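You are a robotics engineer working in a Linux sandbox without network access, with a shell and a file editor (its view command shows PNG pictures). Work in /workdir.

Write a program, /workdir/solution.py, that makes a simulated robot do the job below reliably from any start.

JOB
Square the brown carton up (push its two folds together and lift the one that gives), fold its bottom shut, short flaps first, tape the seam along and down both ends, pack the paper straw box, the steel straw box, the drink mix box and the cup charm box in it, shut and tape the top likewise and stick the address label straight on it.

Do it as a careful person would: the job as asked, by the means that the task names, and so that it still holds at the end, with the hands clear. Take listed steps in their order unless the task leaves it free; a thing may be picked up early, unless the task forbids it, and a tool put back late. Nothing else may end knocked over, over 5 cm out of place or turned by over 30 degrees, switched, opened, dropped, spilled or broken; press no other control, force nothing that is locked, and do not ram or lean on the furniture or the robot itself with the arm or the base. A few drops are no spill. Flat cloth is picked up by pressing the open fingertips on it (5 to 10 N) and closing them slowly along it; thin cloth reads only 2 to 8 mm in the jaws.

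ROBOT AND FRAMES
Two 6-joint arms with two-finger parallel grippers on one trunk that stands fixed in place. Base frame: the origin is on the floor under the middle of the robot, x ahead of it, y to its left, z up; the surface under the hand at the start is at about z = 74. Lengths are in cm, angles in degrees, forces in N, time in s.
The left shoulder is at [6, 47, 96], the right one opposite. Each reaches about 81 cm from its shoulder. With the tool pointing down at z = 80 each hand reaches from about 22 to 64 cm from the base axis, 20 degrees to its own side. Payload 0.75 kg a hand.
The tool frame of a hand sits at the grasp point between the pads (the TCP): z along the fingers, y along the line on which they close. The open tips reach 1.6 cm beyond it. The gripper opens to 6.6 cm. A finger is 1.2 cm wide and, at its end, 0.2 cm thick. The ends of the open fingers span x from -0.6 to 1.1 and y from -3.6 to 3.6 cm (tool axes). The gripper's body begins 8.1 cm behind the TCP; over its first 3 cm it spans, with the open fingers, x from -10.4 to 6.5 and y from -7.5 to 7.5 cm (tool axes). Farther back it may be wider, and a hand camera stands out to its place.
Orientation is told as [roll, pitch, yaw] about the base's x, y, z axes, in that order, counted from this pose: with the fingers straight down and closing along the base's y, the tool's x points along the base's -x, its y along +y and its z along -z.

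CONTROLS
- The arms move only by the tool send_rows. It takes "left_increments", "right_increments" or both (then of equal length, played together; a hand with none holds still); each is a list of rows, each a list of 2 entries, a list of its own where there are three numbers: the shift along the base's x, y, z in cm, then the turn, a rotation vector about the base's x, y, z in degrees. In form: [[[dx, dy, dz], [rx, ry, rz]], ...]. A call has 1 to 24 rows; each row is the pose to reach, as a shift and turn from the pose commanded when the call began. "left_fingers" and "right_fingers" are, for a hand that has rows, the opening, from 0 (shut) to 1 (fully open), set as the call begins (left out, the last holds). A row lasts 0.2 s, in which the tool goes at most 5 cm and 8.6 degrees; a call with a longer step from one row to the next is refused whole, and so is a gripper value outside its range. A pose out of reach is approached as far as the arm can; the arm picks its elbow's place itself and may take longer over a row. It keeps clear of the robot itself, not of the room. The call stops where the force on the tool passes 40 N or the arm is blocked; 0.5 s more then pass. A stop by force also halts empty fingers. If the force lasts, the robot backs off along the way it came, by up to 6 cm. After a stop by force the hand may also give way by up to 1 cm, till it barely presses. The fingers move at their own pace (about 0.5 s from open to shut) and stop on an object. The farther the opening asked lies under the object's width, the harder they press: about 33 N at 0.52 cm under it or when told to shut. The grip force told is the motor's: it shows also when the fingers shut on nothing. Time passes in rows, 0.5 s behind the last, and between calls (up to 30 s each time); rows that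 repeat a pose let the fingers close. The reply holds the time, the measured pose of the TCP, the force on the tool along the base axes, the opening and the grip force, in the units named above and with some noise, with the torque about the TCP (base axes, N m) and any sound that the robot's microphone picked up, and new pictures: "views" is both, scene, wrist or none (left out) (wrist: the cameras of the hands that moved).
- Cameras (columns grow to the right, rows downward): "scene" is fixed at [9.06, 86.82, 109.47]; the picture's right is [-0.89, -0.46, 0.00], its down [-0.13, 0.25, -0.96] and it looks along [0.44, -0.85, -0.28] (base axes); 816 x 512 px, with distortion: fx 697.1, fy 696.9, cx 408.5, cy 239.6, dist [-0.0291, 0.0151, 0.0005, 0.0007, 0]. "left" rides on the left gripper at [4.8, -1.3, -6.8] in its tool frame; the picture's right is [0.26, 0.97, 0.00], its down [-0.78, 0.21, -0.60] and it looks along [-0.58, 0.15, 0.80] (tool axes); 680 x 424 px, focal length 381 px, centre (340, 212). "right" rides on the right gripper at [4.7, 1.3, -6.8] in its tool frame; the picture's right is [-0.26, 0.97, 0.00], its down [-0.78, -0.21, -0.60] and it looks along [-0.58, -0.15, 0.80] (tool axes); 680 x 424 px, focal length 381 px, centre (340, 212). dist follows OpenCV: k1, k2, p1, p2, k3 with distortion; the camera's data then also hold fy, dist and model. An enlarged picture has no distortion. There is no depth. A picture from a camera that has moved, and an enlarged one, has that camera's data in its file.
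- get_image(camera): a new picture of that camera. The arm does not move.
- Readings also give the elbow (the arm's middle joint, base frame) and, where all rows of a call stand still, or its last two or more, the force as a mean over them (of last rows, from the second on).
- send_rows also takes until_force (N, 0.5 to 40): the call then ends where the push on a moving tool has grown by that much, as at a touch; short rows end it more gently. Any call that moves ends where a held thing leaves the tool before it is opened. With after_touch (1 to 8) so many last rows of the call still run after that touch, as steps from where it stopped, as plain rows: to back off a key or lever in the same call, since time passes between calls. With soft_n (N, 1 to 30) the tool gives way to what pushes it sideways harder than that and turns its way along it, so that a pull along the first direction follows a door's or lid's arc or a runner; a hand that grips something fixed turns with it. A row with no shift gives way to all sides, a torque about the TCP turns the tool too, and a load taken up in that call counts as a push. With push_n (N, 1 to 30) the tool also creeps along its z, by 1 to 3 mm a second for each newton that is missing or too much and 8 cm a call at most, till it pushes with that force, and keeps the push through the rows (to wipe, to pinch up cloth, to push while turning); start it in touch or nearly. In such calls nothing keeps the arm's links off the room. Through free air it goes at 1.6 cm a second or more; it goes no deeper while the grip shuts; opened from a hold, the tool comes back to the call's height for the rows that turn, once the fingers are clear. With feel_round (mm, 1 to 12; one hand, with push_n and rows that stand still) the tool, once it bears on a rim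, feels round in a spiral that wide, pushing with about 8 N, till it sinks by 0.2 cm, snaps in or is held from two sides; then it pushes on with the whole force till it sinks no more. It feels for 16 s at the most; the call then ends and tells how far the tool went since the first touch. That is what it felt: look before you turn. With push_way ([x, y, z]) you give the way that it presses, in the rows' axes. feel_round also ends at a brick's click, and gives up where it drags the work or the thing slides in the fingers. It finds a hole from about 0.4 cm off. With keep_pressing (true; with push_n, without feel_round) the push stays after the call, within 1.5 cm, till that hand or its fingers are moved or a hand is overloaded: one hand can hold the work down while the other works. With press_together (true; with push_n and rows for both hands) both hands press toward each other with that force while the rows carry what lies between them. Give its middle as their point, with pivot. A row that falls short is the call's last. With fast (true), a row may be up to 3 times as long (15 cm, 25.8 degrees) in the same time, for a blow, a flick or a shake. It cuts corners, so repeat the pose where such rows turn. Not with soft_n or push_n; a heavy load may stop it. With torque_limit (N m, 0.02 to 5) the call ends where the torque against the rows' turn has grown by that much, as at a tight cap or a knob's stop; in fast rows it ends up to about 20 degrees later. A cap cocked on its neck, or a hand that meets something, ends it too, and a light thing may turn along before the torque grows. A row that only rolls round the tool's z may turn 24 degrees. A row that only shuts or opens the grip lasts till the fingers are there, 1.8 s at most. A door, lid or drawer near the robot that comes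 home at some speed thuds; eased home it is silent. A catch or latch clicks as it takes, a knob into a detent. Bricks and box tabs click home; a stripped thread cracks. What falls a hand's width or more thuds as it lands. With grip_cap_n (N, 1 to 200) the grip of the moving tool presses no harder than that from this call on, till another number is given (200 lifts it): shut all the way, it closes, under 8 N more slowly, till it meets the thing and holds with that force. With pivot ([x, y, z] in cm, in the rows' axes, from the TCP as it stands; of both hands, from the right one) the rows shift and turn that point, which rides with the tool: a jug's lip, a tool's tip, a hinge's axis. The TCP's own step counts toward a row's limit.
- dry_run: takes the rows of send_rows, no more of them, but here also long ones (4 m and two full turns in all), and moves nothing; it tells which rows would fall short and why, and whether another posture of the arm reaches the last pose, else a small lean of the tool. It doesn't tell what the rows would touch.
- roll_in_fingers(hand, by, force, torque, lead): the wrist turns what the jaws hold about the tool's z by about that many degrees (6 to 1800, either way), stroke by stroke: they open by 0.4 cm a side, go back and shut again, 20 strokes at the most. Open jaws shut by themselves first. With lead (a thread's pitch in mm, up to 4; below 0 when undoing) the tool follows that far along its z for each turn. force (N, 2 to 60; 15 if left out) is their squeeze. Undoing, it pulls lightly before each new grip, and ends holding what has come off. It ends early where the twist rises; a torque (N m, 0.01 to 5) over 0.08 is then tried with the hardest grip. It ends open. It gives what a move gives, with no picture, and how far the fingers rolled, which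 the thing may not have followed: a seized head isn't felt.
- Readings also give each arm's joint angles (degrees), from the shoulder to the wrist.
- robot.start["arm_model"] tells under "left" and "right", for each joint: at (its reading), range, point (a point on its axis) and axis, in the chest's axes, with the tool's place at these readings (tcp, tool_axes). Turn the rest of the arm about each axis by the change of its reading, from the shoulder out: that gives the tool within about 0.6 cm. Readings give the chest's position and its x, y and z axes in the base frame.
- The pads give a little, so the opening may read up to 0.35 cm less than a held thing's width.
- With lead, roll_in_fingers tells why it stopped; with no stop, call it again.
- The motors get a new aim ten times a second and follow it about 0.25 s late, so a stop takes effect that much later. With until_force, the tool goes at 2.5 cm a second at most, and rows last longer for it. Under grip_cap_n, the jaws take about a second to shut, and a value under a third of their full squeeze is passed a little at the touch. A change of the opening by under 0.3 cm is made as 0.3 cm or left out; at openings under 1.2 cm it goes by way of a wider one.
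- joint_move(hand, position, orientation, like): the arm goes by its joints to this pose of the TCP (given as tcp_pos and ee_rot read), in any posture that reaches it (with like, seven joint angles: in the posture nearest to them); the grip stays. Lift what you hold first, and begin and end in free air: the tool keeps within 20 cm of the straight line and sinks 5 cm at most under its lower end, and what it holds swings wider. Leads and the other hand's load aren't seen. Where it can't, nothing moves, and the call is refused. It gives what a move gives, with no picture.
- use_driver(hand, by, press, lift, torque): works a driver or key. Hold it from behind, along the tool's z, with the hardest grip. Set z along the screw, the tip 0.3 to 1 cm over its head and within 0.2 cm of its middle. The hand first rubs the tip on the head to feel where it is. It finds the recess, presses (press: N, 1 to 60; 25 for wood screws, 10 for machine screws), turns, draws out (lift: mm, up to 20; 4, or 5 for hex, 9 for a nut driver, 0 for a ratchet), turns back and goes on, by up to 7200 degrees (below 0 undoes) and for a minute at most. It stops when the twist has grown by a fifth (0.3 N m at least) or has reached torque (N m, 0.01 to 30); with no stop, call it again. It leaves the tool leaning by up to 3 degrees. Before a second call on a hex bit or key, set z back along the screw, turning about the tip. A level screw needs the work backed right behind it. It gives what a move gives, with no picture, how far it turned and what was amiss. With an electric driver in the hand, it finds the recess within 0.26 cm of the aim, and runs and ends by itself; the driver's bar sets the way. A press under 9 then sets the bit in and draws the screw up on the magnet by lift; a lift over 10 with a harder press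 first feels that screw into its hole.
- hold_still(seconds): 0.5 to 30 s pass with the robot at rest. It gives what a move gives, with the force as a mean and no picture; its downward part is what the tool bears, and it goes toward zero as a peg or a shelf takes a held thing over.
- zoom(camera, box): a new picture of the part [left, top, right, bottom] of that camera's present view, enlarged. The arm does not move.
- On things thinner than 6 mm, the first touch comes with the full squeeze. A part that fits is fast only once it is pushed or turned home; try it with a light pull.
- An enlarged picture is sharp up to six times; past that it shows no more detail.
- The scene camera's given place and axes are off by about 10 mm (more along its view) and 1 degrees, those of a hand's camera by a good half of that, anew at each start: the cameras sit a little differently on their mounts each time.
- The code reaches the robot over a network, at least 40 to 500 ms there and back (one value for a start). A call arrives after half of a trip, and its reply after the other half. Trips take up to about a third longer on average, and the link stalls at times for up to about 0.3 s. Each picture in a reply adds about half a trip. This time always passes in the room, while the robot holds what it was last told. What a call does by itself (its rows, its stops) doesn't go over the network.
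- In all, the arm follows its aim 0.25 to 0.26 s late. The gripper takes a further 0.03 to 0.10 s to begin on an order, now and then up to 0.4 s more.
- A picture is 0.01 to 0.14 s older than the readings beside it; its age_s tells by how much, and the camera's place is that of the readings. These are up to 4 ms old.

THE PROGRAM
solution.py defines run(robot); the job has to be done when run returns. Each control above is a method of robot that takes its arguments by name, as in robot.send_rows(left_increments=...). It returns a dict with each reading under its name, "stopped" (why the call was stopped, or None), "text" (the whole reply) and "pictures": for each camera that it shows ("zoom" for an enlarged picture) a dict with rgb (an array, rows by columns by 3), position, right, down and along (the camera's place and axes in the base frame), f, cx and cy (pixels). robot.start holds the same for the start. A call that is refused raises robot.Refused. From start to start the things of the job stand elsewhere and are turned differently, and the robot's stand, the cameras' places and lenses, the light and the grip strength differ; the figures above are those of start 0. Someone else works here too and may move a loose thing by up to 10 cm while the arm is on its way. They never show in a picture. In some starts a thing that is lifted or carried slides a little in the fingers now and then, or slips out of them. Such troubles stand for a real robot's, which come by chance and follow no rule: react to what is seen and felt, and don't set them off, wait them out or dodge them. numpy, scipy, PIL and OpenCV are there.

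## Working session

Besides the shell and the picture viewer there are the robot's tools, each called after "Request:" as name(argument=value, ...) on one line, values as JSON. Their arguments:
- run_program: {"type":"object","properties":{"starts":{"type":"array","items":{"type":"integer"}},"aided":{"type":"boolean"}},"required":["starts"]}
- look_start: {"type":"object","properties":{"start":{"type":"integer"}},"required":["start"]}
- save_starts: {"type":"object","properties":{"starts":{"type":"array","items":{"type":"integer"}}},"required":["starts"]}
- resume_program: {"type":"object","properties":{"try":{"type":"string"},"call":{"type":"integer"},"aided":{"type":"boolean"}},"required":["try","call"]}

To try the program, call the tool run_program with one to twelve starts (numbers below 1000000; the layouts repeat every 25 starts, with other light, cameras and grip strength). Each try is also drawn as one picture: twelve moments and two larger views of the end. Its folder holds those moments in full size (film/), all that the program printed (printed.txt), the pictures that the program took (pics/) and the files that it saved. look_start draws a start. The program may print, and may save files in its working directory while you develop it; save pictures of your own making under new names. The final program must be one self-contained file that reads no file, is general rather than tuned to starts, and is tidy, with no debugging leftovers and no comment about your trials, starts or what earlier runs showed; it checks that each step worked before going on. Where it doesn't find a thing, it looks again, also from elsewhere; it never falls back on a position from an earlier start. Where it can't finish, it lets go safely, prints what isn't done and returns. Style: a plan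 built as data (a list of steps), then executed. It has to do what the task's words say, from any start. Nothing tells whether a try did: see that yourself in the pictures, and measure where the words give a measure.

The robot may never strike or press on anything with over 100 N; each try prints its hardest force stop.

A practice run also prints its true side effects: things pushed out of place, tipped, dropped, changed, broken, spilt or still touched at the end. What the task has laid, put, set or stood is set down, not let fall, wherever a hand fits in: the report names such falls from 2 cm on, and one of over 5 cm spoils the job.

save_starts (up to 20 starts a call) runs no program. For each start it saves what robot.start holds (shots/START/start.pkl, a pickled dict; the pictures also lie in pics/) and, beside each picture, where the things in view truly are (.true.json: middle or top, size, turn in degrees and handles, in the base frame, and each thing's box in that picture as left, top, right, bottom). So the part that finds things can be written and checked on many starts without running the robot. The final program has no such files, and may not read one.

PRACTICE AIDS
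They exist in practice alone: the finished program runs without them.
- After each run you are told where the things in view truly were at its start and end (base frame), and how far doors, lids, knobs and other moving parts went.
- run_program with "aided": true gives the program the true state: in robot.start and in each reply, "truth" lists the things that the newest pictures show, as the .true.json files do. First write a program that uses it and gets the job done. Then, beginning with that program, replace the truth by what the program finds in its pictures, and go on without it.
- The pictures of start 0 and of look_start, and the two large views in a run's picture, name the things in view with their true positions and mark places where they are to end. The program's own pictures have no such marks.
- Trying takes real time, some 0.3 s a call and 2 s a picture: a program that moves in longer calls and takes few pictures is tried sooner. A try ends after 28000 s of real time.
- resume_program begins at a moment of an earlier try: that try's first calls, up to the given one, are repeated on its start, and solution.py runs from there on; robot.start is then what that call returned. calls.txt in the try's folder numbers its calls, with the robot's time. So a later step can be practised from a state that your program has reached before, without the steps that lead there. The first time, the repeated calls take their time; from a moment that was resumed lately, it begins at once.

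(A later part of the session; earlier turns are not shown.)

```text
truly, at the end (base frame, cm): brown carton middle [44.7, -11.8, 79.0], turned -89.0 degrees; address label middle [34.5, -12.0, 84.0], turned 1.0 degrees; red tape gun middle [44.3, -52.2, 76.9], turned -4.0 degrees; brown carton right top flap middle [37.6, -19.1, 83.4], turned to 89.9 degrees (shut 90.0, open 0.0); brown carton right wall middle [37.7, -22.6, 79.0], turned to 89.4 degrees (shut 90.0, open 0.0); label feeder middle [55.5, -37.3, 77.7], turned -88.0 degrees; white goods tray middle [42.4, 29.2, 74.6], turned -94.0 degrees; brown carton back top flap middle [33.9, -12.1, 83.8], turned to 90.3 degrees (shut 90.0, open 0.0); brown carton front top flap middle [41.1, -11.8, 83.8], turned to 89.8 degrees (shut 90.0, open 0.0); brown carton back wall middle [30.3, -12.1, 79.0], turned to 90.6 degrees (shut 90.0, open 0.0)
truly, parts that move: brown carton front bottom flap turns from 90 (shut) to 0 (open) degrees: 0 at the start, -1.5 to 90.3 on the way, 90 at the end; brown carton left bottom flap turns from 90 (shut) to 0 (open) degrees: 0 at the start, 0 to 132.7 on the way, 89.7 at the end; brown carton back bottom flap turns from 90 (shut) to 0 (open) degrees: 0 at the start, -1.5 to 90.3 on the way, 90 at the end; brown carton left wall turns from 90 (shut) to 0 (open) degrees: 2 at the start, 2 to 93.4 on the way, 89.4 at the end; brown carton right bottom flap turns from 90 (shut) to 0 (open) degrees: -0 at the start, -0 to 132.1 on the way, 89.7 at the end; brown carton back wall turns from 90 (shut) to 0 (open) degrees: 178 at the start, 45 to 178 on the way, 90.6 at the end; brown carton right wall turns from 90 (shut) to 0 (open) degrees: 2 at the start, 2 to 135 on the way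, 89.4 at the end; brown carton left top flap turns from 90 (shut) to 0 (open) degrees: 0 at the start, 0 to 133.5 on the way, 89.9 at the end
find the things
square the carton up
stand it bottom up
fold the bottom shut
tape the bottom
have the gun back in its place after the bottom
turn it over
spread its top flaps
pack the paper straw box
pack the steel straw box
pack the drink mix box
pack the cup charm box
fold the top shut
tape the top
have the gun back in its place after the top
stick the label on
press the label down
The job is done.

start 3015: the program ran to its end; ended at 1611 s after 754 calls; force stops 0; side effects: none; picture: runs/120_start3015/film.png
truly, at the start (base frame, cm): brown carton middle [47.8, -6.8, 74.2], turned -112.0 degrees; paper straw box middle [50.1, 35.1, 76.0], turned 10.0 degrees; brown carton inside top [43.9, -5.2, 81.3], turned -112.0 degrees; steel straw box middle [51.3, 28.0, 75.6], turned 10.0 degrees; drink mix box middle [57.7, 21.6, 76.2], turned 10.0 degrees; cup charm box middle [47.5, 19.8, 75.9], turned 10.0 degrees; address label middle [58.6, -36.4, 81.5], turned -87.0 degrees; white goods tray middle [51.3, 27.9, 74.6], turned -80.0 degrees; brown carton left bottom flap middle [41.8, -0.5, 74.8], turned to 0.0 degrees (shut 90.0, open 0.0); brown carton back bottom flap middle [34.7, -16.5, 75.1], turned to 0.0 degrees (shut 90.0, open 0.0); brown carton right bottom flap middle [33.7, -19.9, 74.4], turned to -0.0 degrees (shut 90.0, open 0.0); brown carton front bottom flap middle [40.0, -3.6, 74.2], turned to 0.0 degrees (shut 90.0, open 0.0); brown carton left wall middle [49.1, -3.5, 74.8], turned to 2.0 degrees (shut 90.0, open 0.0); brown carton back wall middle [42.4, -19.7, 75.1],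 turned to 178.0 degrees (shut 90.0, open 0.0); brown carton left top flap middle [56.5, -6.6, 74.8], turned to 0.0 degrees (shut 90.0, open 0.0); brown carton back top flap middle [50.2, -22.9, 75.1], turned to 0.0 degrees (shut 90.0, open 0.0)
truly, at the end (base frame, cm): brown carton middle [46.5, -12.2, 79.0], turned -91.0 degrees; address label middle [36.3, -11.9, 84.0], turned -1.0 degrees; brown carton right top flap middle [39.1, -19.3, 83.4], turned to 90.0 degrees (shut 90.0, open 0.0); brown carton right wall middle [39.1, -22.9, 79.0], turned to 89.2 degrees (shut 90.0, open 0.0); red tape gun middle [50.6, -54.0, 76.9], turned 5.0 degrees; brown carton back top flap middle [35.7, -12.2, 83.8], turned to 90.3 degrees (shut 90.0, open 0.0); brown carton front top flap middle [42.9, -12.2, 83.8], turned to 90.1 degrees (shut 90.0, open 0.0); white goods tray middle [51.3, 27.9, 74.6], turned -80.0 degrees; brown carton back wall middle [32.1, -12.1, 79.0], turned to 90.8 degrees (shut 90.0, open 0.0); label feeder middle [61.2, -36.3, 77.7], turned -87.0 degrees
truly, parts that move: brown carton left bottom flap turns from 90 (shut) to 0 (open) degrees: 0 at the start, 0 to 132.6 on the way, 89.7 at the end; brown carton back bottom flap turns from 90 (shut) to 0 (open) degrees: 0 at the start, -1.4 to 90.3 on the way, 90 at the end; brown carton right bottom flap turns from 90 (shut) to 0 (open) degrees: -0 at the start, -0.1 to 133.1 on the way, 89.7 at the end; brown carton front bottom flap turns from 90 (shut) to 0 (open) degrees: 0 at the start, -0.6 to 90.3 on the way, 90 at the end; brown carton left wall turns from 90 (shut) to 0 (open) degrees: 2 at the start, 2 to 93 on the way, 89.2 at the end; brown carton back wall turns from 90 (shut)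 to 0 (open) degrees: 178 at the start, 45 to 178 on the way, 90.8 at the end; brown carton left top flap turns from 90 (shut) to 0 (open) degrees: 0 at the start, 0 to 132.7 on the way, 90 at the end; brown carton back top flap turns from 90 (shut) to 0 (open) degrees: 0 at the start, -112.8 to 90.3 on the way, 90.3 at the end
find the things
square the carton up
stand it bottom up
fold the bottom shut
tape the bottom
have the gun back in its place after the bottom
turn it over
spread its top flaps
pack the paper straw box
pack the steel straw box
pack the drink mix box
pack the cup charm box
fold the top shut
tape the top
have the gun back in its place after the top
stick the label on
press the label down
The job is done.

start 3018: the program ran to its end; ended at 701 s after 319 calls; force stops 2, the hardest at 40 N; side effects: none; picture: runs/120_start3018/film.png
truly, at the start (base frame, cm): brown carton middle [44.0, 4.0, 74.2], turned -90.0 degrees; paper straw box middle [42.5, 44.0, 76.0], turned 2.0 degrees; brown carton inside top [39.8, 4.0, 81.3], turned -90.0 degrees; steel straw box middle [42.9, 36.8, 75.6], turned 2.0 degrees; drink mix box middle [48.4, 29.6, 76.2], turned 2.0 degrees; cup charm box middle [38.0, 29.2, 75.9], turned 2.0 degrees; address label middle [52.9, -26.5, 81.5], turned -85.0 degrees; white goods tray middle [42.9, 36.7, 74.6], turned -88.0 degrees; brown carton back bottom flap middle [35.7, -10.0, 75.1], turned to 0.0 degrees (shut 90.0, open 0.0); brown carton front bottom flap middle [35.7, 4.0, 74.2], turned to 0.0 degrees (shut 90.0, open 0.0); brown carton left bottom flap middle [36.1, 7.5, 74.8], turned to 0.0 degrees (shut 90.0, open 0.0); brown carton back wall middle [44.0, -10.0, 75.1], turned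 to 178.0 degrees (shut 90.0, open 0.0); brown carton left wall middle [44.0, 7.5, 74.8], turned to 2.0 degrees (shut 90.0, open 0.0); brown carton back top flap middle [52.4, -10.0, 75.1], turned to 0.0 degrees (shut 90.0, open 0.0); brown carton left top flap middle [52.0, 7.5, 74.8], turned to 0.0 degrees (shut 90.0, open 0.0); brown carton front top flap middle [52.4, 4.0, 74.2], turned to 0.0 degrees (shut 90.0, open 0.0)
truly, at the end (base frame, cm): brown carton middle [30.9, -17.7, 85.9], turned -90.0 degrees; paper straw box middle [42.5, 44.0, 76.0], turned 2.0 degrees; brown carton inside top [38.0, -17.7, 90.1], turned -90.0 degrees; steel straw box middle [42.9, 36.8, 75.6], turned 2.0 degrees; drink mix box middle [48.4, 29.6, 76.2], turned 2.0 degrees; cup charm box middle [37.7, 31.7, 75.9], turned -2.0 degrees; address label middle [52.9, -26.5, 81.5], turned -85.0 degrees; brown carton left bottom flap middle [38.1, -10.6, 90.3], turned to 90.0 degrees (shut 90.0, open 0.0); brown carton left wall middle [38.1, -7.0, 85.9], turned to 90.1 degrees (shut 90.0, open 0.0); brown carton front bottom flap middle [34.4, -17.7, 90.7], turned to 90.3 degrees (shut 90.0, open 0.0); brown carton back bottom flap middle [41.7, -17.7, 90.7], turned to 90.3 degrees (shut 90.0, open 0.0); brown carton right bottom flap middle [38.0, -24.8, 90.3], turned to 90.0 degrees (shut 90.0, open 0.0); brown carton back wall middle [45.2, -17.8, 85.9], turned to 89.9 degrees (shut 90.0, open 0.0); brown carton left top flap middle [38.1, -7.1, 77.9], turned to 0.4 degrees (shut 90.0, open 0.0); red tape gun middle [40.7, 25.7, 79.5], turned -96.0 degrees; brown carton front top flap middle [30.9, -17.7, 77.5], turned to 1.2 degrees (shut 90.0, open 0.0)
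truly, parts that move: brown carton back bottom flap turns from 90 (shut) to 0 (open) degrees: 0 at the start, -1.3 to 90.3 on the way, 90.3 at the end; brown carton front bottom flap turns from 90 (shut) to 0 (open) degrees: 0 at the start, 0 to 90.3 on the way, 90.3 at the end; brown carton left bottom flap turns from 90 (shut) to 0 (open) degrees: 0 at the start, 0 to 133.5 on the way, 90 at the end; brown carton back wall turns from 90 (shut) to 0 (open) degrees: 178 at the start, 45 to 178 on the way, 89.9 at the end; brown carton left wall turns from 90 (shut) to 0 (open) degrees: 2 at the start, 2 to 135 on the way, 90.1 at the end; brown carton back top flap turns from 90 (shut) to 0 (open) degrees: 0 at the start, -0.4 to 0.6 on the way, 0.2 at the end; brown carton left top flap turns from 90 (shut) to 0 (open) degrees: 0 at the start, 0 to 0.4 on the way, 0.4 at the end; brown carton front top flap turns from 90 (shut) to 0 (open) degrees: 0 at the start, 0 to 2.2 on the way, 1.2 at the end
find the things
square the carton up
stand it bottom up
fold the bottom shut
tape the bottom
  a move was stopped: stopped in row 21 (right hand): the held thing left the tool; the commanded pose is now the measured one
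  a move was stopped: stopped in row 10 (left hand): the force on the tool passed its limit at 40 N (the readings are from after the stop) (hand on the other arm); the commanded pose is now the measured one
  a move was stopped: stopped in row 6 (left hand): the force on the tool passed its limit at 40 N (the readings are from after the stop); the commanded pose is now the measured one
  the tape does not cover the seam and both ends
  the tape gun has slipped out and was not found
  a move was stopped: stopped in row 1 (right hand): the arm was blocked (hand on the other arm); the commanded pose is now the measured one
  the right arm does not get its wrist turned over
  the right arm does not get its wrist turned over
Not done: tape the bottom; have the gun back in its place after the bottom; turn it over; spread its top flaps; pack the paper straw box; pack the steel straw box; pack the drink mix box; pack the cup charm box; fold the top shut; tape the top; have the gun back in its place after the top; stick the label on; press the label down.

start 3021: the program ran to its end; ended at 1919 s after 806 calls; force stops 0; side effects: none; picture: runs/120_start3021/film.png
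truly, at the start (base frame, cm): brown carton middle [43.2, 0.0, 74.2], turned -87.0 degrees; paper straw box middle [45.7, 39.9, 76.0], turned 13.0 degrees; brown carton inside top [39.0, -0.2, 81.3], turned -87.0 degrees; steel straw box middle [47.3, 32.8, 75.6], turned 13.0 degrees; drink mix box middle [54.0, 26.8, 76.2], turned 13.0 degrees; cup charm box middle [43.8, 24.5, 75.9], turned 13.0 degrees; address label middle [54.6, -31.5, 81.5], turned -83.0 degrees; white goods tray middle [47.3, 32.7, 74.6], turned -77.0 degrees; brown carton back bottom flap middle [35.5, -14.4, 75.1], turned to 0.0 degrees (shut 90.0, open 0.0); brown carton front bottom flap middle [34.8, -0.4, 74.2], turned to 0.0 degrees (shut 90.0, open 0.0); brown carton back wall middle [43.8, -14.0, 75.1], turned to 178.0 degrees (shut 90.0, open 0.0); brown carton left bottom flap middle [35.1, 3.1, 74.8], turned to 0.0 degrees (shut 90.0, open 0.0); brown carton left wall middle [43.0, 3.5, 74.8], turned to 2.0 degrees (shut 90.0, open 0.0); brown carton back top flap middle [52.2, -13.6, 75.1], turned to 0.0 degrees (shut 90.0, open 0.0); brown carton left top flap middle [51.0, 3.9, 74.8], turned to 0.0 degrees (shut 90.0, open 0.0); brown carton front top flap middle [51.6, 0.4, 74.2], turned to 0.0 degrees (shut 90.0, open 0.0)
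truly, at the end (base frame, cm): brown carton middle [46.1, -9.4, 79.0], turned -90.0 degrees; address label middle [35.8, -9.4, 84.0], turned 1.0 degrees; red tape gun middle [41.8, -46.2, 76.9], turned 0.0 degrees; brown carton right top flap middle [39.0, -16.6, 83.4], turned to 90.0 degrees (shut 90.0, open 0.0); brown carton right wall middle [39.0, -20.2, 79.0], turned to 89.7 degrees (shut 90.0, open 0.0); white goods tray middle [47.4, 32.5, 74.6], turned -77.0 degrees; label feeder middle [57.2, -31.2, 77.7], turned -83.0 degrees; brown carton back top flap middle [35.3, -9.5, 83.8], turned to 90.3 degrees (shut 90.0, open 0.0)
truly, parts that move: brown carton back bottom flap turns from 90 (shut) to 0 (open) degrees: 0 at the start, -1.2 to 90.3 on the way, 90 at the end; brown carton front bottom flap turns from 90 (shut) to 0 (open) degrees: 0 at the start, 0 to 90.3 on the way, 90 at the end; brown carton back wall turns from 90 (shut) to 0 (open) degrees: 178 at the start, 45 to 178 on the way, 90.3 at the end; brown carton left bottom flap turns from 90 (shut) to 0 (open) degrees: 0 at the start, 0 to 133.4 on the way, 89.7 at the end; brown carton left wall turns from 90 (shut) to 0 (open) degrees: 2 at the start, 2 to 135 on the way, 89.7 at the end; brown carton back top flap turns from 90 (shut) to 0 (open) degrees: 0 at the start, -110.4 to 90.3 on the way, 90.3 at the end; brown carton left top flap turns from 90 (shut) to 0 (open) degrees: 0 at the start, 0 to 133.6 on the way, 90 at the end; brown carton front top flap turns from 90 (shut) to 0 (open) degrees: 0 at the start, -96.7 to 90.3 on the way, 90.1 at the end
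find the things
square the carton up
stand it bottom up
fold the bottom shut
tape the bottom
have the gun back in its place after the bottom
turn it over
spread its top flaps
pack the paper straw box
pack the steel straw box
  the steel straw box is not between the fingers
  the steel straw box is not seen in the carton
pack the drink mix box
pack the cup charm box
fold the top shut
tape the top
have the gun back in its place after the top
stick the label on
press the label down
The job is done.

start 3002: the program ran to its end; ended at 1662 s after 796 calls; force stops 0; side effects: none; picture: runs/120_start3002/film.png
truly, at the start (base frame, cm): brown carton middle [48.1, 3.2, 74.2], turned -87.0 degrees; paper straw box middle [46.5, 44.7, 76.0], turned 7.0 degrees; brown carton inside top [43.9, 2.9, 81.3], turned -87.0 degrees; steel straw box middle [47.4, 37.6, 75.6], turned 7.0 degrees; drink mix box middle [53.4, 30.9, 76.2], turned 7.0 degrees; cup charm box middle [43.1, 29.6, 75.9], turned 7.0 degrees; address label middle [58.0, -27.1, 81.5], turned -89.0 degrees; brown carton back bottom flap middle [40.6, -11.3, 75.1], turned to 0.0 degrees (shut 90.0, open 0.0); brown carton front bottom flap middle [39.8, 2.7, 74.2], turned to 0.0 degrees (shut 90.0, open 0.0); brown carton left bottom flap middle [39.9, 6.2, 74.8], turned to 0.0 degrees (shut 90.0, open 0.0); brown carton back wall middle [48.9, -10.8, 75.1], turned to 178.0 degrees (shut 90.0, open 0.0); white goods tray middle [47.4, 37.5, 74.6], turned -83.0 degrees; brown carton left wall middle [47.9, 6.7, 74.8], turned to 2.0 degrees (shut 90.0, open 0.0); brown carton back top flap middle [57.3, -10.3, 75.1], turned to 0.0 degrees (shut 90.0, open 0.0); brown carton front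 top flap middle [56.5, 3.7, 74.2], turned to 0.0 degrees (shut 90.0, open 0.0); brown carton left top flap middle [55.9, 7.1, 74.8], turned to 0.0 degrees (shut 90.0, open 0.0)
truly, at the end (base frame, cm): brown carton middle [46.8, -5.2, 79.0], turned -90.0 degrees; cup charm box middle [50.9, 34.1, 75.9], turned 7.0 degrees; address label middle [36.6, -5.1, 84.0], turned 1.0 degrees; red tape gun middle [50.3, -44.3, 76.9], turned -8.0 degrees; white goods tray middle [47.4, 37.5, 74.6], turned -83.0 degrees; brown carton right top flap middle [39.7, -12.3, 83.4], turned to 90.0 degrees (shut 90.0, open 0.0); brown carton right wall middle [39.7, -15.9, 79.0], turned to 90.1 degrees (shut 90.0, open 0.0)
truly, parts that move: brown carton back bottom flap turns from 90 (shut) to 0 (open) degrees: 0 at the start, -1.4 to 90.3 on the way, 90 at the end; brown carton front bottom flap turns from 90 (shut) to 0 (open) degrees: 0 at the start, 0 to 90.3 on the way, 90 at the end; brown carton left bottom flap turns from 90 (shut) to 0 (open) degrees: 0 at the start, 0 to 133.4 on the way, 89.7 at the end; brown carton back wall turns from 90 (shut) to 0 (open) degrees: 178 at the start, 45 to 178 on the way, 89.9 at the end; brown carton left wall turns from 90 (shut) to 0 (open) degrees: 2 at the start, 2 to 135 on the way, 90.1 at the end; brown carton back top flap turns from 90 (shut) to 0 (open) degrees: 0 at the start, -105.1 to 90.3 on the way, 90.3 at the end; brown carton front top flap turns from 90 (shut) to 0 (open) degrees: 0 at the start, -96.7 to 90.3 on the way, 90.2 at the end; brown carton left top flap turns from 90 (shut) to 0 (open) degrees: 0 at the start, 0 to 133.6 on the way, 90 at the end
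find the things
square the carton up
stand it bottom up
fold the bottom shut
tape the bottom
have the gun back in its place after the bottom
turn it over
spread its top flaps
pack the paper straw box
pack the steel straw box
pack the drink mix box
pack the cup charm box
  the cup charm box is not between the fingers
fold the top shut
tape the top
  a move was stopped: stopped in row 14 (right hand): the held thing left the tool; the commanded pose is now the measured one
have the gun back in its place after the top
stick the label on
press the label down
The job is done.

start 3007: the program ran to its end; ended at 1673 s after 752 calls; force stops 0; side effects: none; picture: runs/120_start3007/film.png
truly, at the start (base frame, cm): brown carton middle [47.3, -5.5, 74.2], turned -83.0 degrees; paper straw box middle [47.1, 36.3, 76.0], turned 12.0 degrees; brown carton inside top [43.1, -6.0, 81.3], turned -83.0 degrees; steel straw box middle [48.6, 29.2, 75.6], turned 12.0 degrees; drink mix box middle [55.2, 23.1, 76.2], turned 12.0 degrees; cup charm box middle [45.1, 20.9, 75.9], turned 12.0 degrees; address label middle [58.3, -37.3, 81.5], turned -86.0 degrees; brown carton back bottom flap middle [40.6, -20.4, 75.1], turned to 0.0 degrees (shut 90.0, open 0.0); brown carton front bottom flap middle [39.0, -6.5, 74.2], turned to 0.0 degrees (shut 90.0, open 0.0); brown carton left bottom flap middle [39.0, -3.0, 74.8], turned to 0.0 degrees (shut 90.0, open 0.0); brown carton back wall middle [49.0, -19.4, 75.1], turned to 178.0 degrees (shut 90.0, open 0.0); brown carton left wall middle [46.9, -2.0, 74.8], turned to 2.0 degrees (shut 90.0, open 0.0); white goods tray middle [48.6, 29.1, 74.6], turned -78.0 degrees; brown carton back top flap middle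 [57.3, -18.4, 75.1], turned to 0.0 degrees (shut 90.0, open 0.0); brown carton front top flap middle [55.6, -4.5, 74.2], turned to 0.0 degrees (shut 90.0, open 0.0); brown carton left top flap middle [54.8, -1.1, 74.8], turned to 0.0 degrees (shut 90.0, open 0.0)
truly, at the end (base frame, cm): brown carton middle [46.5, -11.2, 79.0], turned -91.0 degrees; address label middle [36.5, -10.8, 84.0], turned 0.0 degrees; brown carton right top flap middle [39.2, -18.2, 83.4], turned to 89.9 degrees (shut 90.0, open 0.0); brown carton right wall middle [39.1, -21.8, 79.0], turned to 89.6 degrees (shut 90.0, open 0.0); red tape gun middle [50.2, -54.1, 76.9], turned 7.0 degrees; brown carton back top flap middle [35.7, -11.1, 83.8], turned to 90.3 degrees (shut 90.0, open 0.0); white goods tray middle [48.6, 29.1, 74.6], turned -78.0 degrees; brown carton front top flap middle [42.9, -11.1, 83.8], turned to 90.0 degrees (shut 90.0, open 0.0); label feeder middle [60.9, -37.1, 77.7], turned -86.0 degrees
truly, parts that move: brown carton back bottom flap turns from 90 (shut) to 0 (open) degrees: 0 at the start, -1.5 to 90.3 on the way, 90 at the end; brown carton front bottom flap turns from 90 (shut) to 0 (open) degrees: 0 at the start, -1.5 to 90.3 on the way, 90 at the end; brown carton left bottom flap turns from 90 (shut) to 0 (open) degrees: 0 at the start, 0 to 133.2 on the way, 89.7 at the end; brown carton back wall turns from 90 (shut) to 0 (open) degrees: 178 at the start, 45 to 178 on the way, 90.4 at the end; brown carton left wall turns from 90 (shut) to 0 (open) degrees: 2 at the start, 2 to 135 on the way, 89.6 at the end; brown carton back top flap turns from 90 (shut) to 0 (open) degrees: 0 at the start, -108.3 to 90.3 on the way, 90.3 at the end; brown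 carton front top flap turns from 90 (shut) to 0 (open) degrees: 0 at the start, -92.9 to 90.3 on the way, 90 at the end; brown carton left top flap turns from 90 (shut) to 0 (open) degrees: 0 at the start, 0 to 133.6 on the way, 89.9 at the end
find the things
square the carton up
stand it bottom up
fold the bottom shut
tape the bottom
have the gun back in its place after the bottom
turn it over
spread its top flaps
pack the paper straw box
pack the steel straw box
pack the drink mix box
pack the cup charm box
fold the top shut
tape the top
have the gun back in its place after the top
stick the label on
press the label down
The job is done.

start 3012: the program ran to its end; ended at 1513 s after 758 calls; force stops 0; side effects: none; picture: runs/120_start3012/film.png
truly, at the start (base frame, cm): brown carton middle [48.4, -11.0, 74.2], turned -85.0 degrees; paper straw box middle [50.9, 30.1, 76.0], turned -5.0 degrees; brown carton inside top [44.2, -11.4, 81.3], turned -85.0 degrees; steel straw box middle [50.3, 22.9, 75.6], turned -5.0 degrees; drink mix box middle [54.8, 15.1, 76.2], turned -5.0 degrees; cup charm box middle [44.5, 16.0, 75.9], turned -5.0 degrees; address label middle [56.3, -41.9, 81.5], turned -81.0 degrees; brown carton front bottom flap middle [40.0, -11.8, 74.2], turned to 0.0 degrees (shut 90.0, open 0.0); brown carton back bottom flap middle [41.4, -25.8, 75.1], turned to 0.0 degrees (shut 90.0, open 0.0); brown carton left bottom flap middle [40.1, -8.3, 74.8], turned to 0.0 degrees (shut 90.0, open 0.0); brown carton back wall middle [49.7, -25.0, 75.1], turned to 178.0 degrees (shut 90.0, open 0.0); brown carton left wall middle [48.1, -7.5, 74.8], turned to 2.0 degrees (shut 90.0, open 0.0); white goods tray middle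 [50.3, 22.8, 74.6], turned -95.0 degrees; brown carton left top flap middle [56.0, -6.8, 74.8], turned to 0.0 degrees (shut 90.0, open 0.0); brown carton front top flap middle [56.7, -10.2, 74.2], turned to 0.0 degrees (shut 90.0, open 0.0); brown carton back top flap middle [58.1, -24.2, 75.1], turned to 0.0 degrees (shut 90.0, open 0.0)
truly, at the end (base frame, cm): brown carton middle [47.1, -12.3, 79.0], turned -90.0 degrees; address label middle [36.9, -12.0, 84.0], turned -1.0 degrees; brown carton right top flap middle [39.8, -19.4, 83.4], turned to 89.9 degrees (shut 90.0, open 0.0); brown carton right wall middle [39.8, -22.9, 79.0], turned to 90.0 degrees (shut 90.0, open 0.0); red tape gun middle [50.0, -56.7, 76.9], turned -2.0 degrees; label feeder middle [58.9, -41.5, 77.7], turned -81.0 degrees; brown carton back top flap middle [36.3, -12.2, 83.8], turned to 90.3 degrees (shut 90.0, open 0.0); brown carton front top flap middle [43.5, -12.3, 83.8], turned to 90.2 degrees (shut 90.0, open 0.0); brown carton back wall middle [32.7, -12.2, 79.0], turned to 90.0 degrees (shut 90.0, open 0.0)
truly, parts that move: brown carton front bottom flap turns from 90 (shut) to 0 (open) degrees: 0 at the start, -0.3 to 90.4 on the way, 90 at the end; brown carton back bottom flap turns from 90 (shut) to 0 (open) degrees: 0 at the start, -1.4 to 90.3 on the way, 90 at the end; brown carton left bottom flap turns from 90 (shut) to 0 (open) degrees: 0 at the start, 0 to 132.5 on the way, 89.7 at the end; brown carton back wall turns from 90 (shut) to 0 (open) degrees: 178 at the start, 45 to 178 on the way, 90 at the end; brown carton left wall turns from 90 (shut) to 0 (open) degrees: 2 at the start, 2 to 135 on the way, 90 at the end; brown carton left top flap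 turns from 90 (shut) to 0 (open) degrees: 0 at the start, 0 to 133 on the way, 89.9 at the end; brown carton front top flap turns from 90 (shut) to 0 (open) degrees: 0 at the start, -98.1 to 90.3 on the way, 90.2 at the end; brown carton back top flap turns from 90 (shut) to 0 (open) degrees: 0 at the start, -107.8 to 90.3 on the way, 90.3 at the end
find the things
square the carton up
stand it bottom up
fold the bottom shut
tape the bottom
have the gun back in its place after the bottom
turn it over
spread its top flaps
pack the paper straw box
pack the steel straw box
pack the drink mix box
pack the cup charm box
fold the top shut
tape the top
have the gun back in its place after the top
stick the label on
press the label down
The job is done.

start 3014: the program ran to its end; ended at 1646 s after 737 calls; force stops 0; side effects: none; picture: runs/120_start3014/film.png
truly, at the start (base frame, cm): brown carton middle [42.7, 4.5, 74.2], turned -95.0 degrees; paper straw box middle [44.3, 45.8, 76.0], turned -13.0 degrees; brown carton inside top [38.5, 4.8, 81.3], turned -95.0 degrees; steel straw box middle [42.7, 38.8, 75.6], turned -13.0 degrees; drink mix box middle [46.2, 30.4, 76.2], turned -13.0 degrees; cup charm box middle [36.0, 32.7, 75.9], turned -13.0 degrees; address label middle [54.4, -27.0, 81.5], turned -90.0 degrees; brown carton back bottom flap middle [33.1, -8.7, 75.1], turned to 0.0 degrees (shut 90.0, open 0.0); brown carton front bottom flap middle [34.3, 5.2, 74.2], turned to 0.0 degrees (shut 90.0, open 0.0); brown carton left bottom flap middle [35.0, 8.7, 74.8], turned to 0.0 degrees (shut 90.0, open 0.0); white goods tray middle [42.7, 38.7, 74.6], turned -103.0 degrees; brown carton back wall middle [41.4, -9.5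, 75.1], turned to 178.0 degrees (shut 90.0, open 0.0); brown carton left wall middle [43.0, 8.0, 74.8], turned to 2.0 degrees (shut 90.0, open 0.0); brown carton left top flap middle [50.9, 7.2, 74.8], turned to 0.0 degrees (shut 90.0, open 0.0); brown carton back top flap middle [49.8, -10.2, 75.1], turned to 0.0 degrees (shut 90.0, open 0.0); brown carton front top flap middle [51.0, 3.7, 74.2], turned to 0.0 degrees (shut 90.0, open 0.0)
truly, at the end (base frame, cm): brown carton middle [46.5, -5.0, 79.0], turned -90.0 degrees; address label middle [36.4, -5.0, 84.0], turned 0.0 degrees; red tape gun middle [44.4, -43.2, 76.9], turned 3.0 degrees; white goods tray middle [42.7, 38.7, 74.6], turned -103.0 degrees; brown carton right top flap middle [39.3, -12.1, 83.4], turned to 90.0 degrees (shut 90.0, open 0.0); brown carton right wall middle [39.3, -15.7, 79.0], turned to 90.1 degrees (shut 90.0, open 0.0)
truly, parts that move: brown carton back bottom flap turns from 90 (shut) to 0 (open) degrees: 0 at the start, -1.3 to 90.3 on the way, 90 at the end; brown carton front bottom flap turns from 90 (shut) to 0 (open) degrees: 0 at the start, 0 to 90.3 on the way, 90 at the end; brown carton left bottom flap turns from 90 (shut) to 0 (open) degrees: 0 at the start, 0 to 133.2 on the way, 89.7 at the end; brown carton back wall turns from 90 (shut) to 0 (open) degrees: 178 at the start, 45 to 178 on the way, 89.9 at the end; brown carton left wall turns from 90 (shut) to 0 (open) degrees: 2 at the start, 2 to 135 on the way, 90.1 at the end; brown carton left top flap turns from 90 (shut) to 0 (open) degrees: 0 at the start, 0 to 133.7 on the way, 90 at the end; brown carton back top flap turns from 90 (shut) to 0 (open) degrees: 0 at the start, -109.6 to 90.3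 on the way, 90.3 at the end; brown carton front top flap turns from 90 (shut) to 0 (open) degrees: 0 at the start, -97.3 to 90.3 on the way, 90.2 at the end
find the things
square the carton up
stand it bottom up
fold the bottom shut
tape the bottom
have the gun back in its place after the bottom
turn it over
spread its top flaps
pack the paper straw box
pack the steel straw box
pack the drink mix box
pack the cup charm box
fold the top shut
tape the top
have the gun back in its place after the top
stick the label on
press the label down
The job is done.

start 3023: the program ran to its end; ended at 1800 s after 747 calls; force stops 0; side effects: none; picture: runs/120_start3023/film.png
truly, at the start (base frame, cm): brown carton middle [42.1, -1.5, 74.2], turned -98.0 degrees; paper straw box middle [46.2, 39.3, 76.0], turned 1.0 degrees; brown carton inside top [37.9, -0.9, 81.3], turned -98.0 degrees; steel straw box middle [46.3, 32.1, 75.6], turned 1.0 degrees; drink mix box middle [51.6, 24.7, 76.2], turned 1.0 degrees; cup charm box middle [41.2, 24.6, 75.9], turned 1.0 degrees; address label middle [54.1, -31.5, 81.5], turned -85.0 degrees; white goods tray middle [46.3, 32.0, 74.6], turned -89.0 degrees; brown carton left wall middle [42.6, 2.0, 74.8], turned to 2.0 degrees (shut 90.0, open 0.0); brown carton left bottom flap middle [34.7, 3.1, 74.8], turned to 0.0 degrees (shut 90.0, open 0.0); brown carton back bottom flap middle [31.8, -14.2, 75.1], turned to 0.0 degrees (shut 90.0, open 0.0); brown carton front bottom flap middle [33.8, -0.3, 74.2], turned to 0.0 degrees (shut 90.0, open 0.0); brown carton left top flap middle [50.5, 0.9, 74.8], turned to 0.0 degrees (shut 90.0, open 0.0); brown carton right bottom flap middle [31.7, -17.7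, 74.4], turned to -0.0 degrees (shut 90.0, open 0.0); brown carton back wall middle [40.2, -15.3, 75.1], turned to 178.0 degrees (shut 90.0, open 0.0); brown carton front top flap middle [50.4, -2.7, 74.2], turned to 0.0 degrees (shut 90.0, open 0.0)
truly, at the end (base frame, cm): brown carton middle [47.2, -9.4, 79.0], turned -91.0 degrees; address label middle [37.0, -9.4, 84.0], turned -1.0 degrees; red tape gun middle [43.9, -47.3, 76.9], turned -3.0 degrees; white goods tray middle [46.3, 32.0, 74.6], turned -89.0 degrees; brown carton right top flap middle [39.8, -16.4, 83.4], turned to 90.0 degrees (shut 90.0, open 0.0); brown carton right wall middle [39.8, -20.0, 79.0], turned to 89.3 degrees (shut 90.0, open 0.0); label feeder middle [56.7, -31.3, 77.7], turned -85.0 degrees; brown carton back top flap middle [36.4, -9.3, 83.8], turned to 90.3 degrees (shut 90.0, open 0.0)
truly, parts that move: brown carton left wall turns from 90 (shut) to 0 (open) degrees: 2 at the start, 2 to 90 on the way, 89.3 at the end; brown carton left bottom flap turns from 90 (shut) to 0 (open) degrees: 0 at the start, 0 to 133.4 on the way, 89.7 at the end; brown carton back bottom flap turns from 90 (shut) to 0 (open) degrees: 0 at the start, -1.3 to 90.3 on the way, 90 at the end; brown carton front bottom flap turns from 90 (shut) to 0 (open) degrees: 0 at the start, -1.5 to 90.3 on the way, 90 at the end; brown carton left top flap turns from 90 (shut) to 0 (open) degrees: 0 at the start, 0 to 133.6 on the way, 90 at the end; brown carton right bottom flap turns from 90 (shut) to 0 (open) degrees: -0 at the start, -0.1 to 133.4 on the way, 89.7 at the end; brown carton back wall turns from 90 (shut) to 0 (open) degrees: 178 at the start, 45 to 178 on the way, 90.7 at the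 end; brown carton front top flap turns from 90 (shut) to 0 (open) degrees: 0 at the start, -103.7 to 90.3 on the way, 90 at the end
find the things
square the carton up
stand it bottom up
fold the bottom shut
tape the bottom
have the gun back in its place after the bottom
turn it over
spread its top flaps
pack the paper straw box
pack the steel straw box
pack the drink mix box
pack the cup charm box
fold the top shut
tape the top
have the gun back in its place after the top
stick the label on
press the label down
The job is done.
```

```bash
cd /workdir; cat dev/p8_pack.py
```

```text
# ---------------------------------------------------------------- packing

# Where each box goes across the carton, the hand's roll, and the box that it lies on. The ends stay low for the flaps.
STOWAGE = {"paper straw box": (-2.7, 9, None), "steel straw box": (2.7, -9, None),
           "drink mix box": (3.2, -12, "steel straw box"), "cup charm box": (-3.0, 10, "paper straw box")}
CARTON_FLOOR = TABLE + 0.72


class Packing(Taping):
    """The steps that fill the carton."""

    def turn_over(self):
        """Lift the carton between the open hands, roll it round its length and set it on its taped bottom.

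        The fingertips hold only while they stand nearly square to the end walls.
        """
        def clamp(at, roll, room=0.0, force=0):
            rolled, tilt = at @ Pose(r=turn(Y, -roll)), np.interp(roll, [0, 50, 130, 180], [9, 0, 0, -4])
            return {hand: Push(rolled @ at_tip(vec(0, side * (END + room), -1.9), lean(-side * Y, 90 - tilt, Z)),
                               -side * force * at.r[:, 1]) for hand, side in SIDE.items()}

        def carry(legs, **pace):
            rig.move(**{hand: [clamp(*leg, force=25)[hand] for leg in legs] for hand in HANDS}, **pace)

        rig = self.rig
        if self.carton.pose.r[2, 2] > 0.9:
            return
        self.slide_carton(max(self.carton.pose.p[1], self.gun.p[1] + 36))
        goal = Pose((37, min(0, self.goods_edge - 28), TABLE + TOP))
        rolls = [(goal + np.interp(roll, [60, 120, 180], [13.5, 11, 4.5]) * Z, roll) for roll in range(0, 181, 15)]
        self.approach(lambda: {hand: [clamp(self.carton.upright() + 14 * Z, 0, 5)[hand]] + [clamp(*leg)[hand] for leg in rolls]
                               for hand in HANDS}, dict(left=FULL_GAP, right=FULL_GAP))
        at = self.carton.upright()
        rig.move(**clamp(at + 1.5 * Z, 0, 2), rest=1)
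        rig.settle(*HANDS)
        rig.move(**clamp(at, 0, 0.3), step=1)
        carry([(at, 0)], rest=2)
        carry([(at + 5.5 * Z, 0), *rolls, (goal + 1.5 * Z, 180)], step=1.5, spin=5)
        carry([(goal - 0.1 * Z, 180)], step=0.7, rest=2)
        rig.move(**clamp(goal, 180), rest=1)
        rig.move(**clamp(goal + Z, 180, 2), step=1)
        rig.move(**clamp(goal + 16 * Z, 180, 4))
        self.set_carton(self.carton.moved(goal @ Pose(r=turn(Y, 180)) @ at.inv() @ self.carton.pose))
        self.find_carton()

    def splay_flaps(self):
        """Bend the long top flaps outward, both at once, so that the hand fits between them."""
        def push(hand, angle):
            side = SIDE[hand] * self.carton.upright().r[:, 1]
            return at_tip(self.carton.flap(walls[hand], "top", angle) @ vec(0, 0.6, 5), lean(-side, 29))

        def both(angles, back=0):
            return {hand: [push(hand, angle) @ Pose(-back * Z) for angle in angles] for hand in HANDS}

        self.slide_carton(np.clip(self.goods_edge - 18, -2, 0), 2.5)
        rig, walls = self.rig, dict(zip(HANDS, self.carton.sides()[2:]))
        flaps = [(wall, "top") for wall in LONG]
        first = max(self.carton.flaps[flap] for flap in flaps) + 22
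        self.approach(self.over_ends, dict(left=0, right=0))
        rig.move(**both([first], 8))
        rig.move(**both([first]), rest=1)
        rig.settle(*HANDS)
        rig.move(**both(np.linspace(first, -112, 16)), step=1.5, rest=15)
        rig.move(**both(range(-105, -20, 10)), step=2)
        rig.move(**both([-25], 10))
        self.set_carton(self.carton.bent(dict.fromkeys(flaps, -50)))
        self.find_carton(flaps)
        if max(self.carton.flaps[flap] for flap in flaps) > -42:
            raise Trouble("a long flap has sprung back")

    def stowed(self, name):
        """The pose in which a box is let go in the carton."""
        across, roll, under = STOWAGE[name]
        height = CARTON_FLOOR + (self.sizes[under][2] if under else 0) + self.sizes[name][2] / 2 + 0.2
        return self.carton.upright() @ Pose((across, 0, height - self.carton.pose.p[2]), turn(Y, roll) @ turn(Z, -90))

    def box_grasp(self, name):
        return at_tip((self.sizes[name][2] / 2 - 1.5) * Z, lean(X, 11))

    def take_box(self, name):
        rig, size = self.rig, GOODS[name][0]
        self.eyes.look("right", self.carton.pose.p, 55, 52, 48)
        if name in self.lost:
            fallen = self.find_fallen(name, "left", partial(goods_blocks, name, size))
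            on_side = abs(fallen.r[2, 1]) > abs(fallen.r[2, 2])
            up, along = fallen.r[:, 1 if on_side else 2], fallen.r[:, 0] * np.sign(fallen.r[0, 0])
            self.goods[name], self.sizes[name] = Pose(fallen.p, aim(up * np.sign(up[2]), along)), size[[0, 2, 1]] if on_side else size
        size = self.sizes[name]
        box = self.goods[name] = self.hover("left", partial(goods_blocks, name, size), self.goods[name],
                                            lambda at: level(at.p, at.yaw) @ at_tip(vec(-7.5, 0, 13), lean(X, 0)), partial(self.find_box, name))
        room = box.p[1] - self.carton.pose.p[1] - END - 9  # beside the hand's body, which leans away if there is none
        grasp = (box @ self.box_grasp(name)).turned(turn(box.r[:, 0], np.clip(6 * room, -16, 0)), box @ (size * vec(0, 0.5, -0.5)))
        rig.move(left=grasp + 3.5 * Z, rest=1, gaps=dict(left=size[1] + 1.9))
        rig.settle("left")
        rig.move(left=grasp, step=1.5, rest=1)
        rig.grip(rows=8, left=0, grip_cap_n=12)
        if abs(rig.left.gap - size[1]) > 0.6:
            self.lost[name] = box.p
            raise Trouble(f"the {name} is not between the fingers")
        self.held = name

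    def stow_box(self, name):
        """Set the box into the carton, rolled a little toward the middle so that the hand clears the wall."""
        def stowed(height=0.0):
            return self.stowed(name) @ Pose(height * Z) @ self.box_grasp(name)

        def above():
            return self.carton.upright() @ level((-1, 1, TOP + FLAP + 2 + size[2] / 2), -90) @ self.box_grasp(name)

        rig, size = self.rig, self.sizes[name]
        rig.move(left=[rig.left.goal + 5 * Z, Pose((*rig.left.goal.p[:2], above().p[2]), rig.left.goal.r), above()], step=3, rest=1)
        if not self.carton_is_there():
            rig.move(left=above(), step=3, rest=1)
        rig.move(left=[stowed(8), stowed(4)], step=2, rest=1)
        rig.settle("left")
        rig.move(left=stowed(), step=1, rest=1)
        print('  gap', rig.left.gap, (rig.left.pose.p - stowed().p).round(1))  # DEV
        self.held = None
        rig.grip(left=size[1] + 0.6, grip_cap_n=200)
        rig.move(left=[stowed(2), stowed(8), above()], step=2, rest=1)

    def return_box(self):
        """Set the box that the hand carries down where it was taken."""
        rig, grasp = self.rig, self.goods[self.held] @ self.box_grasp(self.held)
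        rig.move(left=[Pose((*grasp.p[:2], rig.left.goal.p[2]), grasp.r), grasp + 3 * Z], step=3, rest=1)
        rig.move(left=grasp, step=1, rest=1)
        self.held = None
        rig.grip(left=rig.left.gap + 1.5, grip_cap_n=200)
        rig.move(left=rig.lifted(rig.left, grasp), step=2)

    def check_packed(self, name):
        near, blocks_at = self.stowed(name), partial(goods_blocks, name, self.sizes[name])
        for sight, reach, swing in [((-90, 80, 32), 3, 8), ((-120, 68, 34), 7, 90), ((-60, 68, 34), 7, 90), ((-100, 60, 36), 3, 8)]:
            view = self.eyes.look("left", near.p, *sight)
            found, _, support = place([view], blocks_at, level(near.p - 0.2 * Z, near.yaw), reach, swing)
            dbg(name, pose=found, support=support, views=[view], built=[(view.camera, blocks_at(found))])  # DEV
            if support > 0.3 and np.all(np.abs(self.carton.upright().inv() @ found.p)[:2] < vec(WIDTH, LENGTH) / 2 - 1):
                del self.goods[name]
                return
        raise Trouble(f"the {name} is not seen in the carton")
```

View /workdir/runs/120_start3018/film.png

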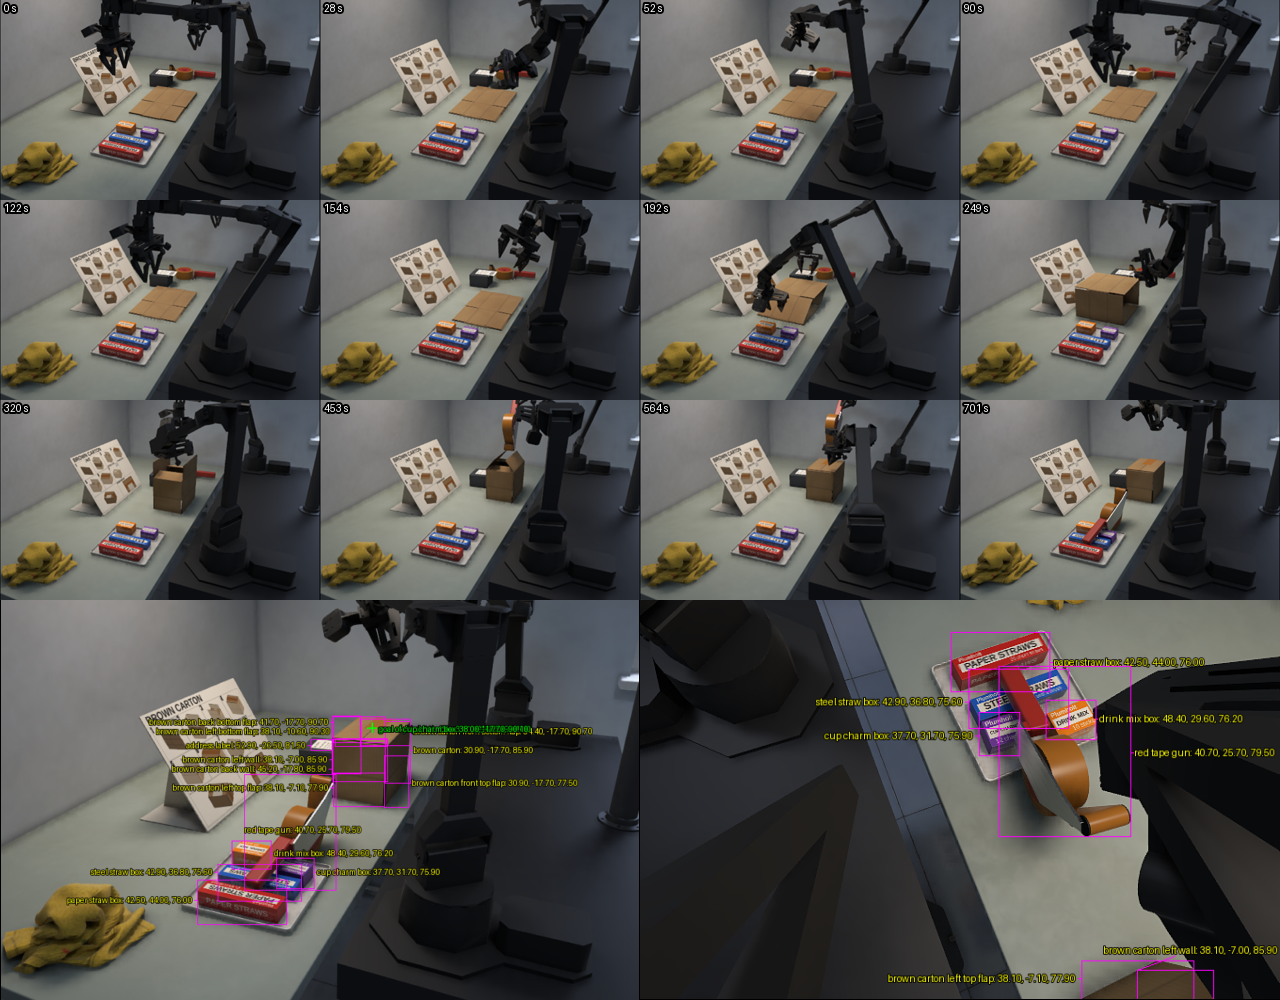

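```bash
cd /workdir && ls runs/120_start3018/film; ls runs/120_start3018/pics | grep png | tail -30 | tr '\n' ' '; tail -45 runs/120_start3018/calls.txt | tr '\n' ';'; cat dev/pl.py; cat dev/mont.py; cat dev/b.sh; cat dev/dg.sh
```

```text
00_0s.png
01_28s.png
02_52s.png
03_90s.png
04_122s.png
05_154s.png
06_192s.png
07_249s.png
08_320s.png
09_453s.png
10_564s.png
11_701s.png
234_right.png 242_left.png 243_left.png 248_left.png 250_left.png 254_left.png 281_left.png 284_left.png 285_left.png 288_left.png 290_left.png 293_left.png 310_left.png 314_right.png 316_left.png 318_right.png 320_left.png 322_right.png 324_left.png 326_right.png 330_left.png 333_right.png 335_right.png 337_right.png 339_right.png 341_right.png 343_right.png 346_right.png 350_right.png 355_left.png 271 604.6 s get_image;272 606.3 s send_rows;273 606.5 s get_image;274 609.3 s send_rows;275 609.5 s get_image;276 613.4 s send_rows;277 613.6 s get_image;278 616.9 s send_rows;279 617.1 s get_image;280 619.7 s send_rows;281 620.0 s get_image;282 625.2 s send_rows;283 626.3 s send_rows;284 627.5 s send_rows;285 627.7 s get_image;286 631.3 s send_rows;287 631.5 s get_image;288 635.2 s send_rows;289 635.4 s get_image;290 639.2 s send_rows;291 639.4 s get_image;292 644.1 s send_rows;293 644.3 s get_image;294 652.6 s send_rows;295 652.9 s get_image;296 657.1 s send_rows;297 657.3 s get_image;298 668.1 s send_rows;299 668.3 s get_image;300 669.3 s send_rows;301 673.4 s joint_move;302 674.9 s send_rows;303 675.2 s get_image;304 685.9 s send_rows;305 687.0 s send_rows;306 691.1 s send_rows;307 692.0 s send_rows;308 692.3 s get_image;309 693.5 s send_rows;310 694.6 s send_rows;311 695.7 s send_rows;312 696.6 s send_rows;313 698.2 s send_rows;314 699.3 s send_rows;315 700.2 s send_rows;import sys,json,glob,os
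d=sys.argv[1]; lo,hi=int(sys.argv[2]),int(sys.argv[3]); cam=sys.argv[4] if len(sys.argv)>4 else ''
for f in sorted(glob.glob(f'/workdir/runs/{d}/pics/*{cam}.json')):
    b=os.path.basename(f); 
    if 'true' in b: continue
    n=int(b.split('_')[0])
    if lo<=n<=hi: j=json.load(open(f)); print(b[:-5],[round(x,1) for x in j['position']],[round(x,2) for x in j['along']])
import sys
from PIL import Image, ImageDraw
def mont(files,out='m.png',cols=2,w=680):
    ims=[Image.open(f).convert('RGB') for f in files]
    ims=[i.resize((w,int(i.height*w/i.width)),Image.LANCZOS) for i in ims]
    h=max(i.height for i in ims); rows=(len(ims)+cols-1)//cols
    W=Image.new('RGB',(w*cols,h*rows))
    for k,i in enumerate(ims):
        ImageDraw.Draw(i).text((3,3),'/'.join(files[k].split('/')[-1:]),fill=(255,255,0))
        W.paste(i,((k%cols)*w,(k//cols)*h))
    W.save(out)
if __name__=='__main__':
    mont(sys.argv[3:],'/workdir/m.png',int(sys.argv[1]),int(sys.argv[2]))
#!/bin/bash
# usage: b.sh exp.py [try ckname]
cd /workdir
cat $(ls dev/p[0-9]*.py) dev/devlib.py | sed 's/undone = Job(robot)/undone = begin(robot)/' > solution.py
if [ -n "$2" ]; then python3 - <<P >> solution.py
import base64,pickle,sys
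d=open('runs/$2/ck_$3.pkl','rb').read(); print('RESUME=%r; AFTER="$3"'%base64.b64encode(d)); print('resume $2 call',pickle.loads(d)[0],file=sys.stderr)
P
fi
cat dev/$1 >> solution.py; python3 -m py_compile solution.py; date
#!/bin/bash
# digest of runs: troubles, stops, odd sounds
cd /workdir
for d in runs/$1*; do echo "--- $d: $(tail -1 $d/printed.txt)"; awk '/^==/{s=$2" "$3" "$4} /TROUBLE|>> #/{ if ($0 !~ /heard: (rip, )*snap(, rip)*$/) print "  ["s"] " substr($0,1,150)}' $d/log.txt; done
```

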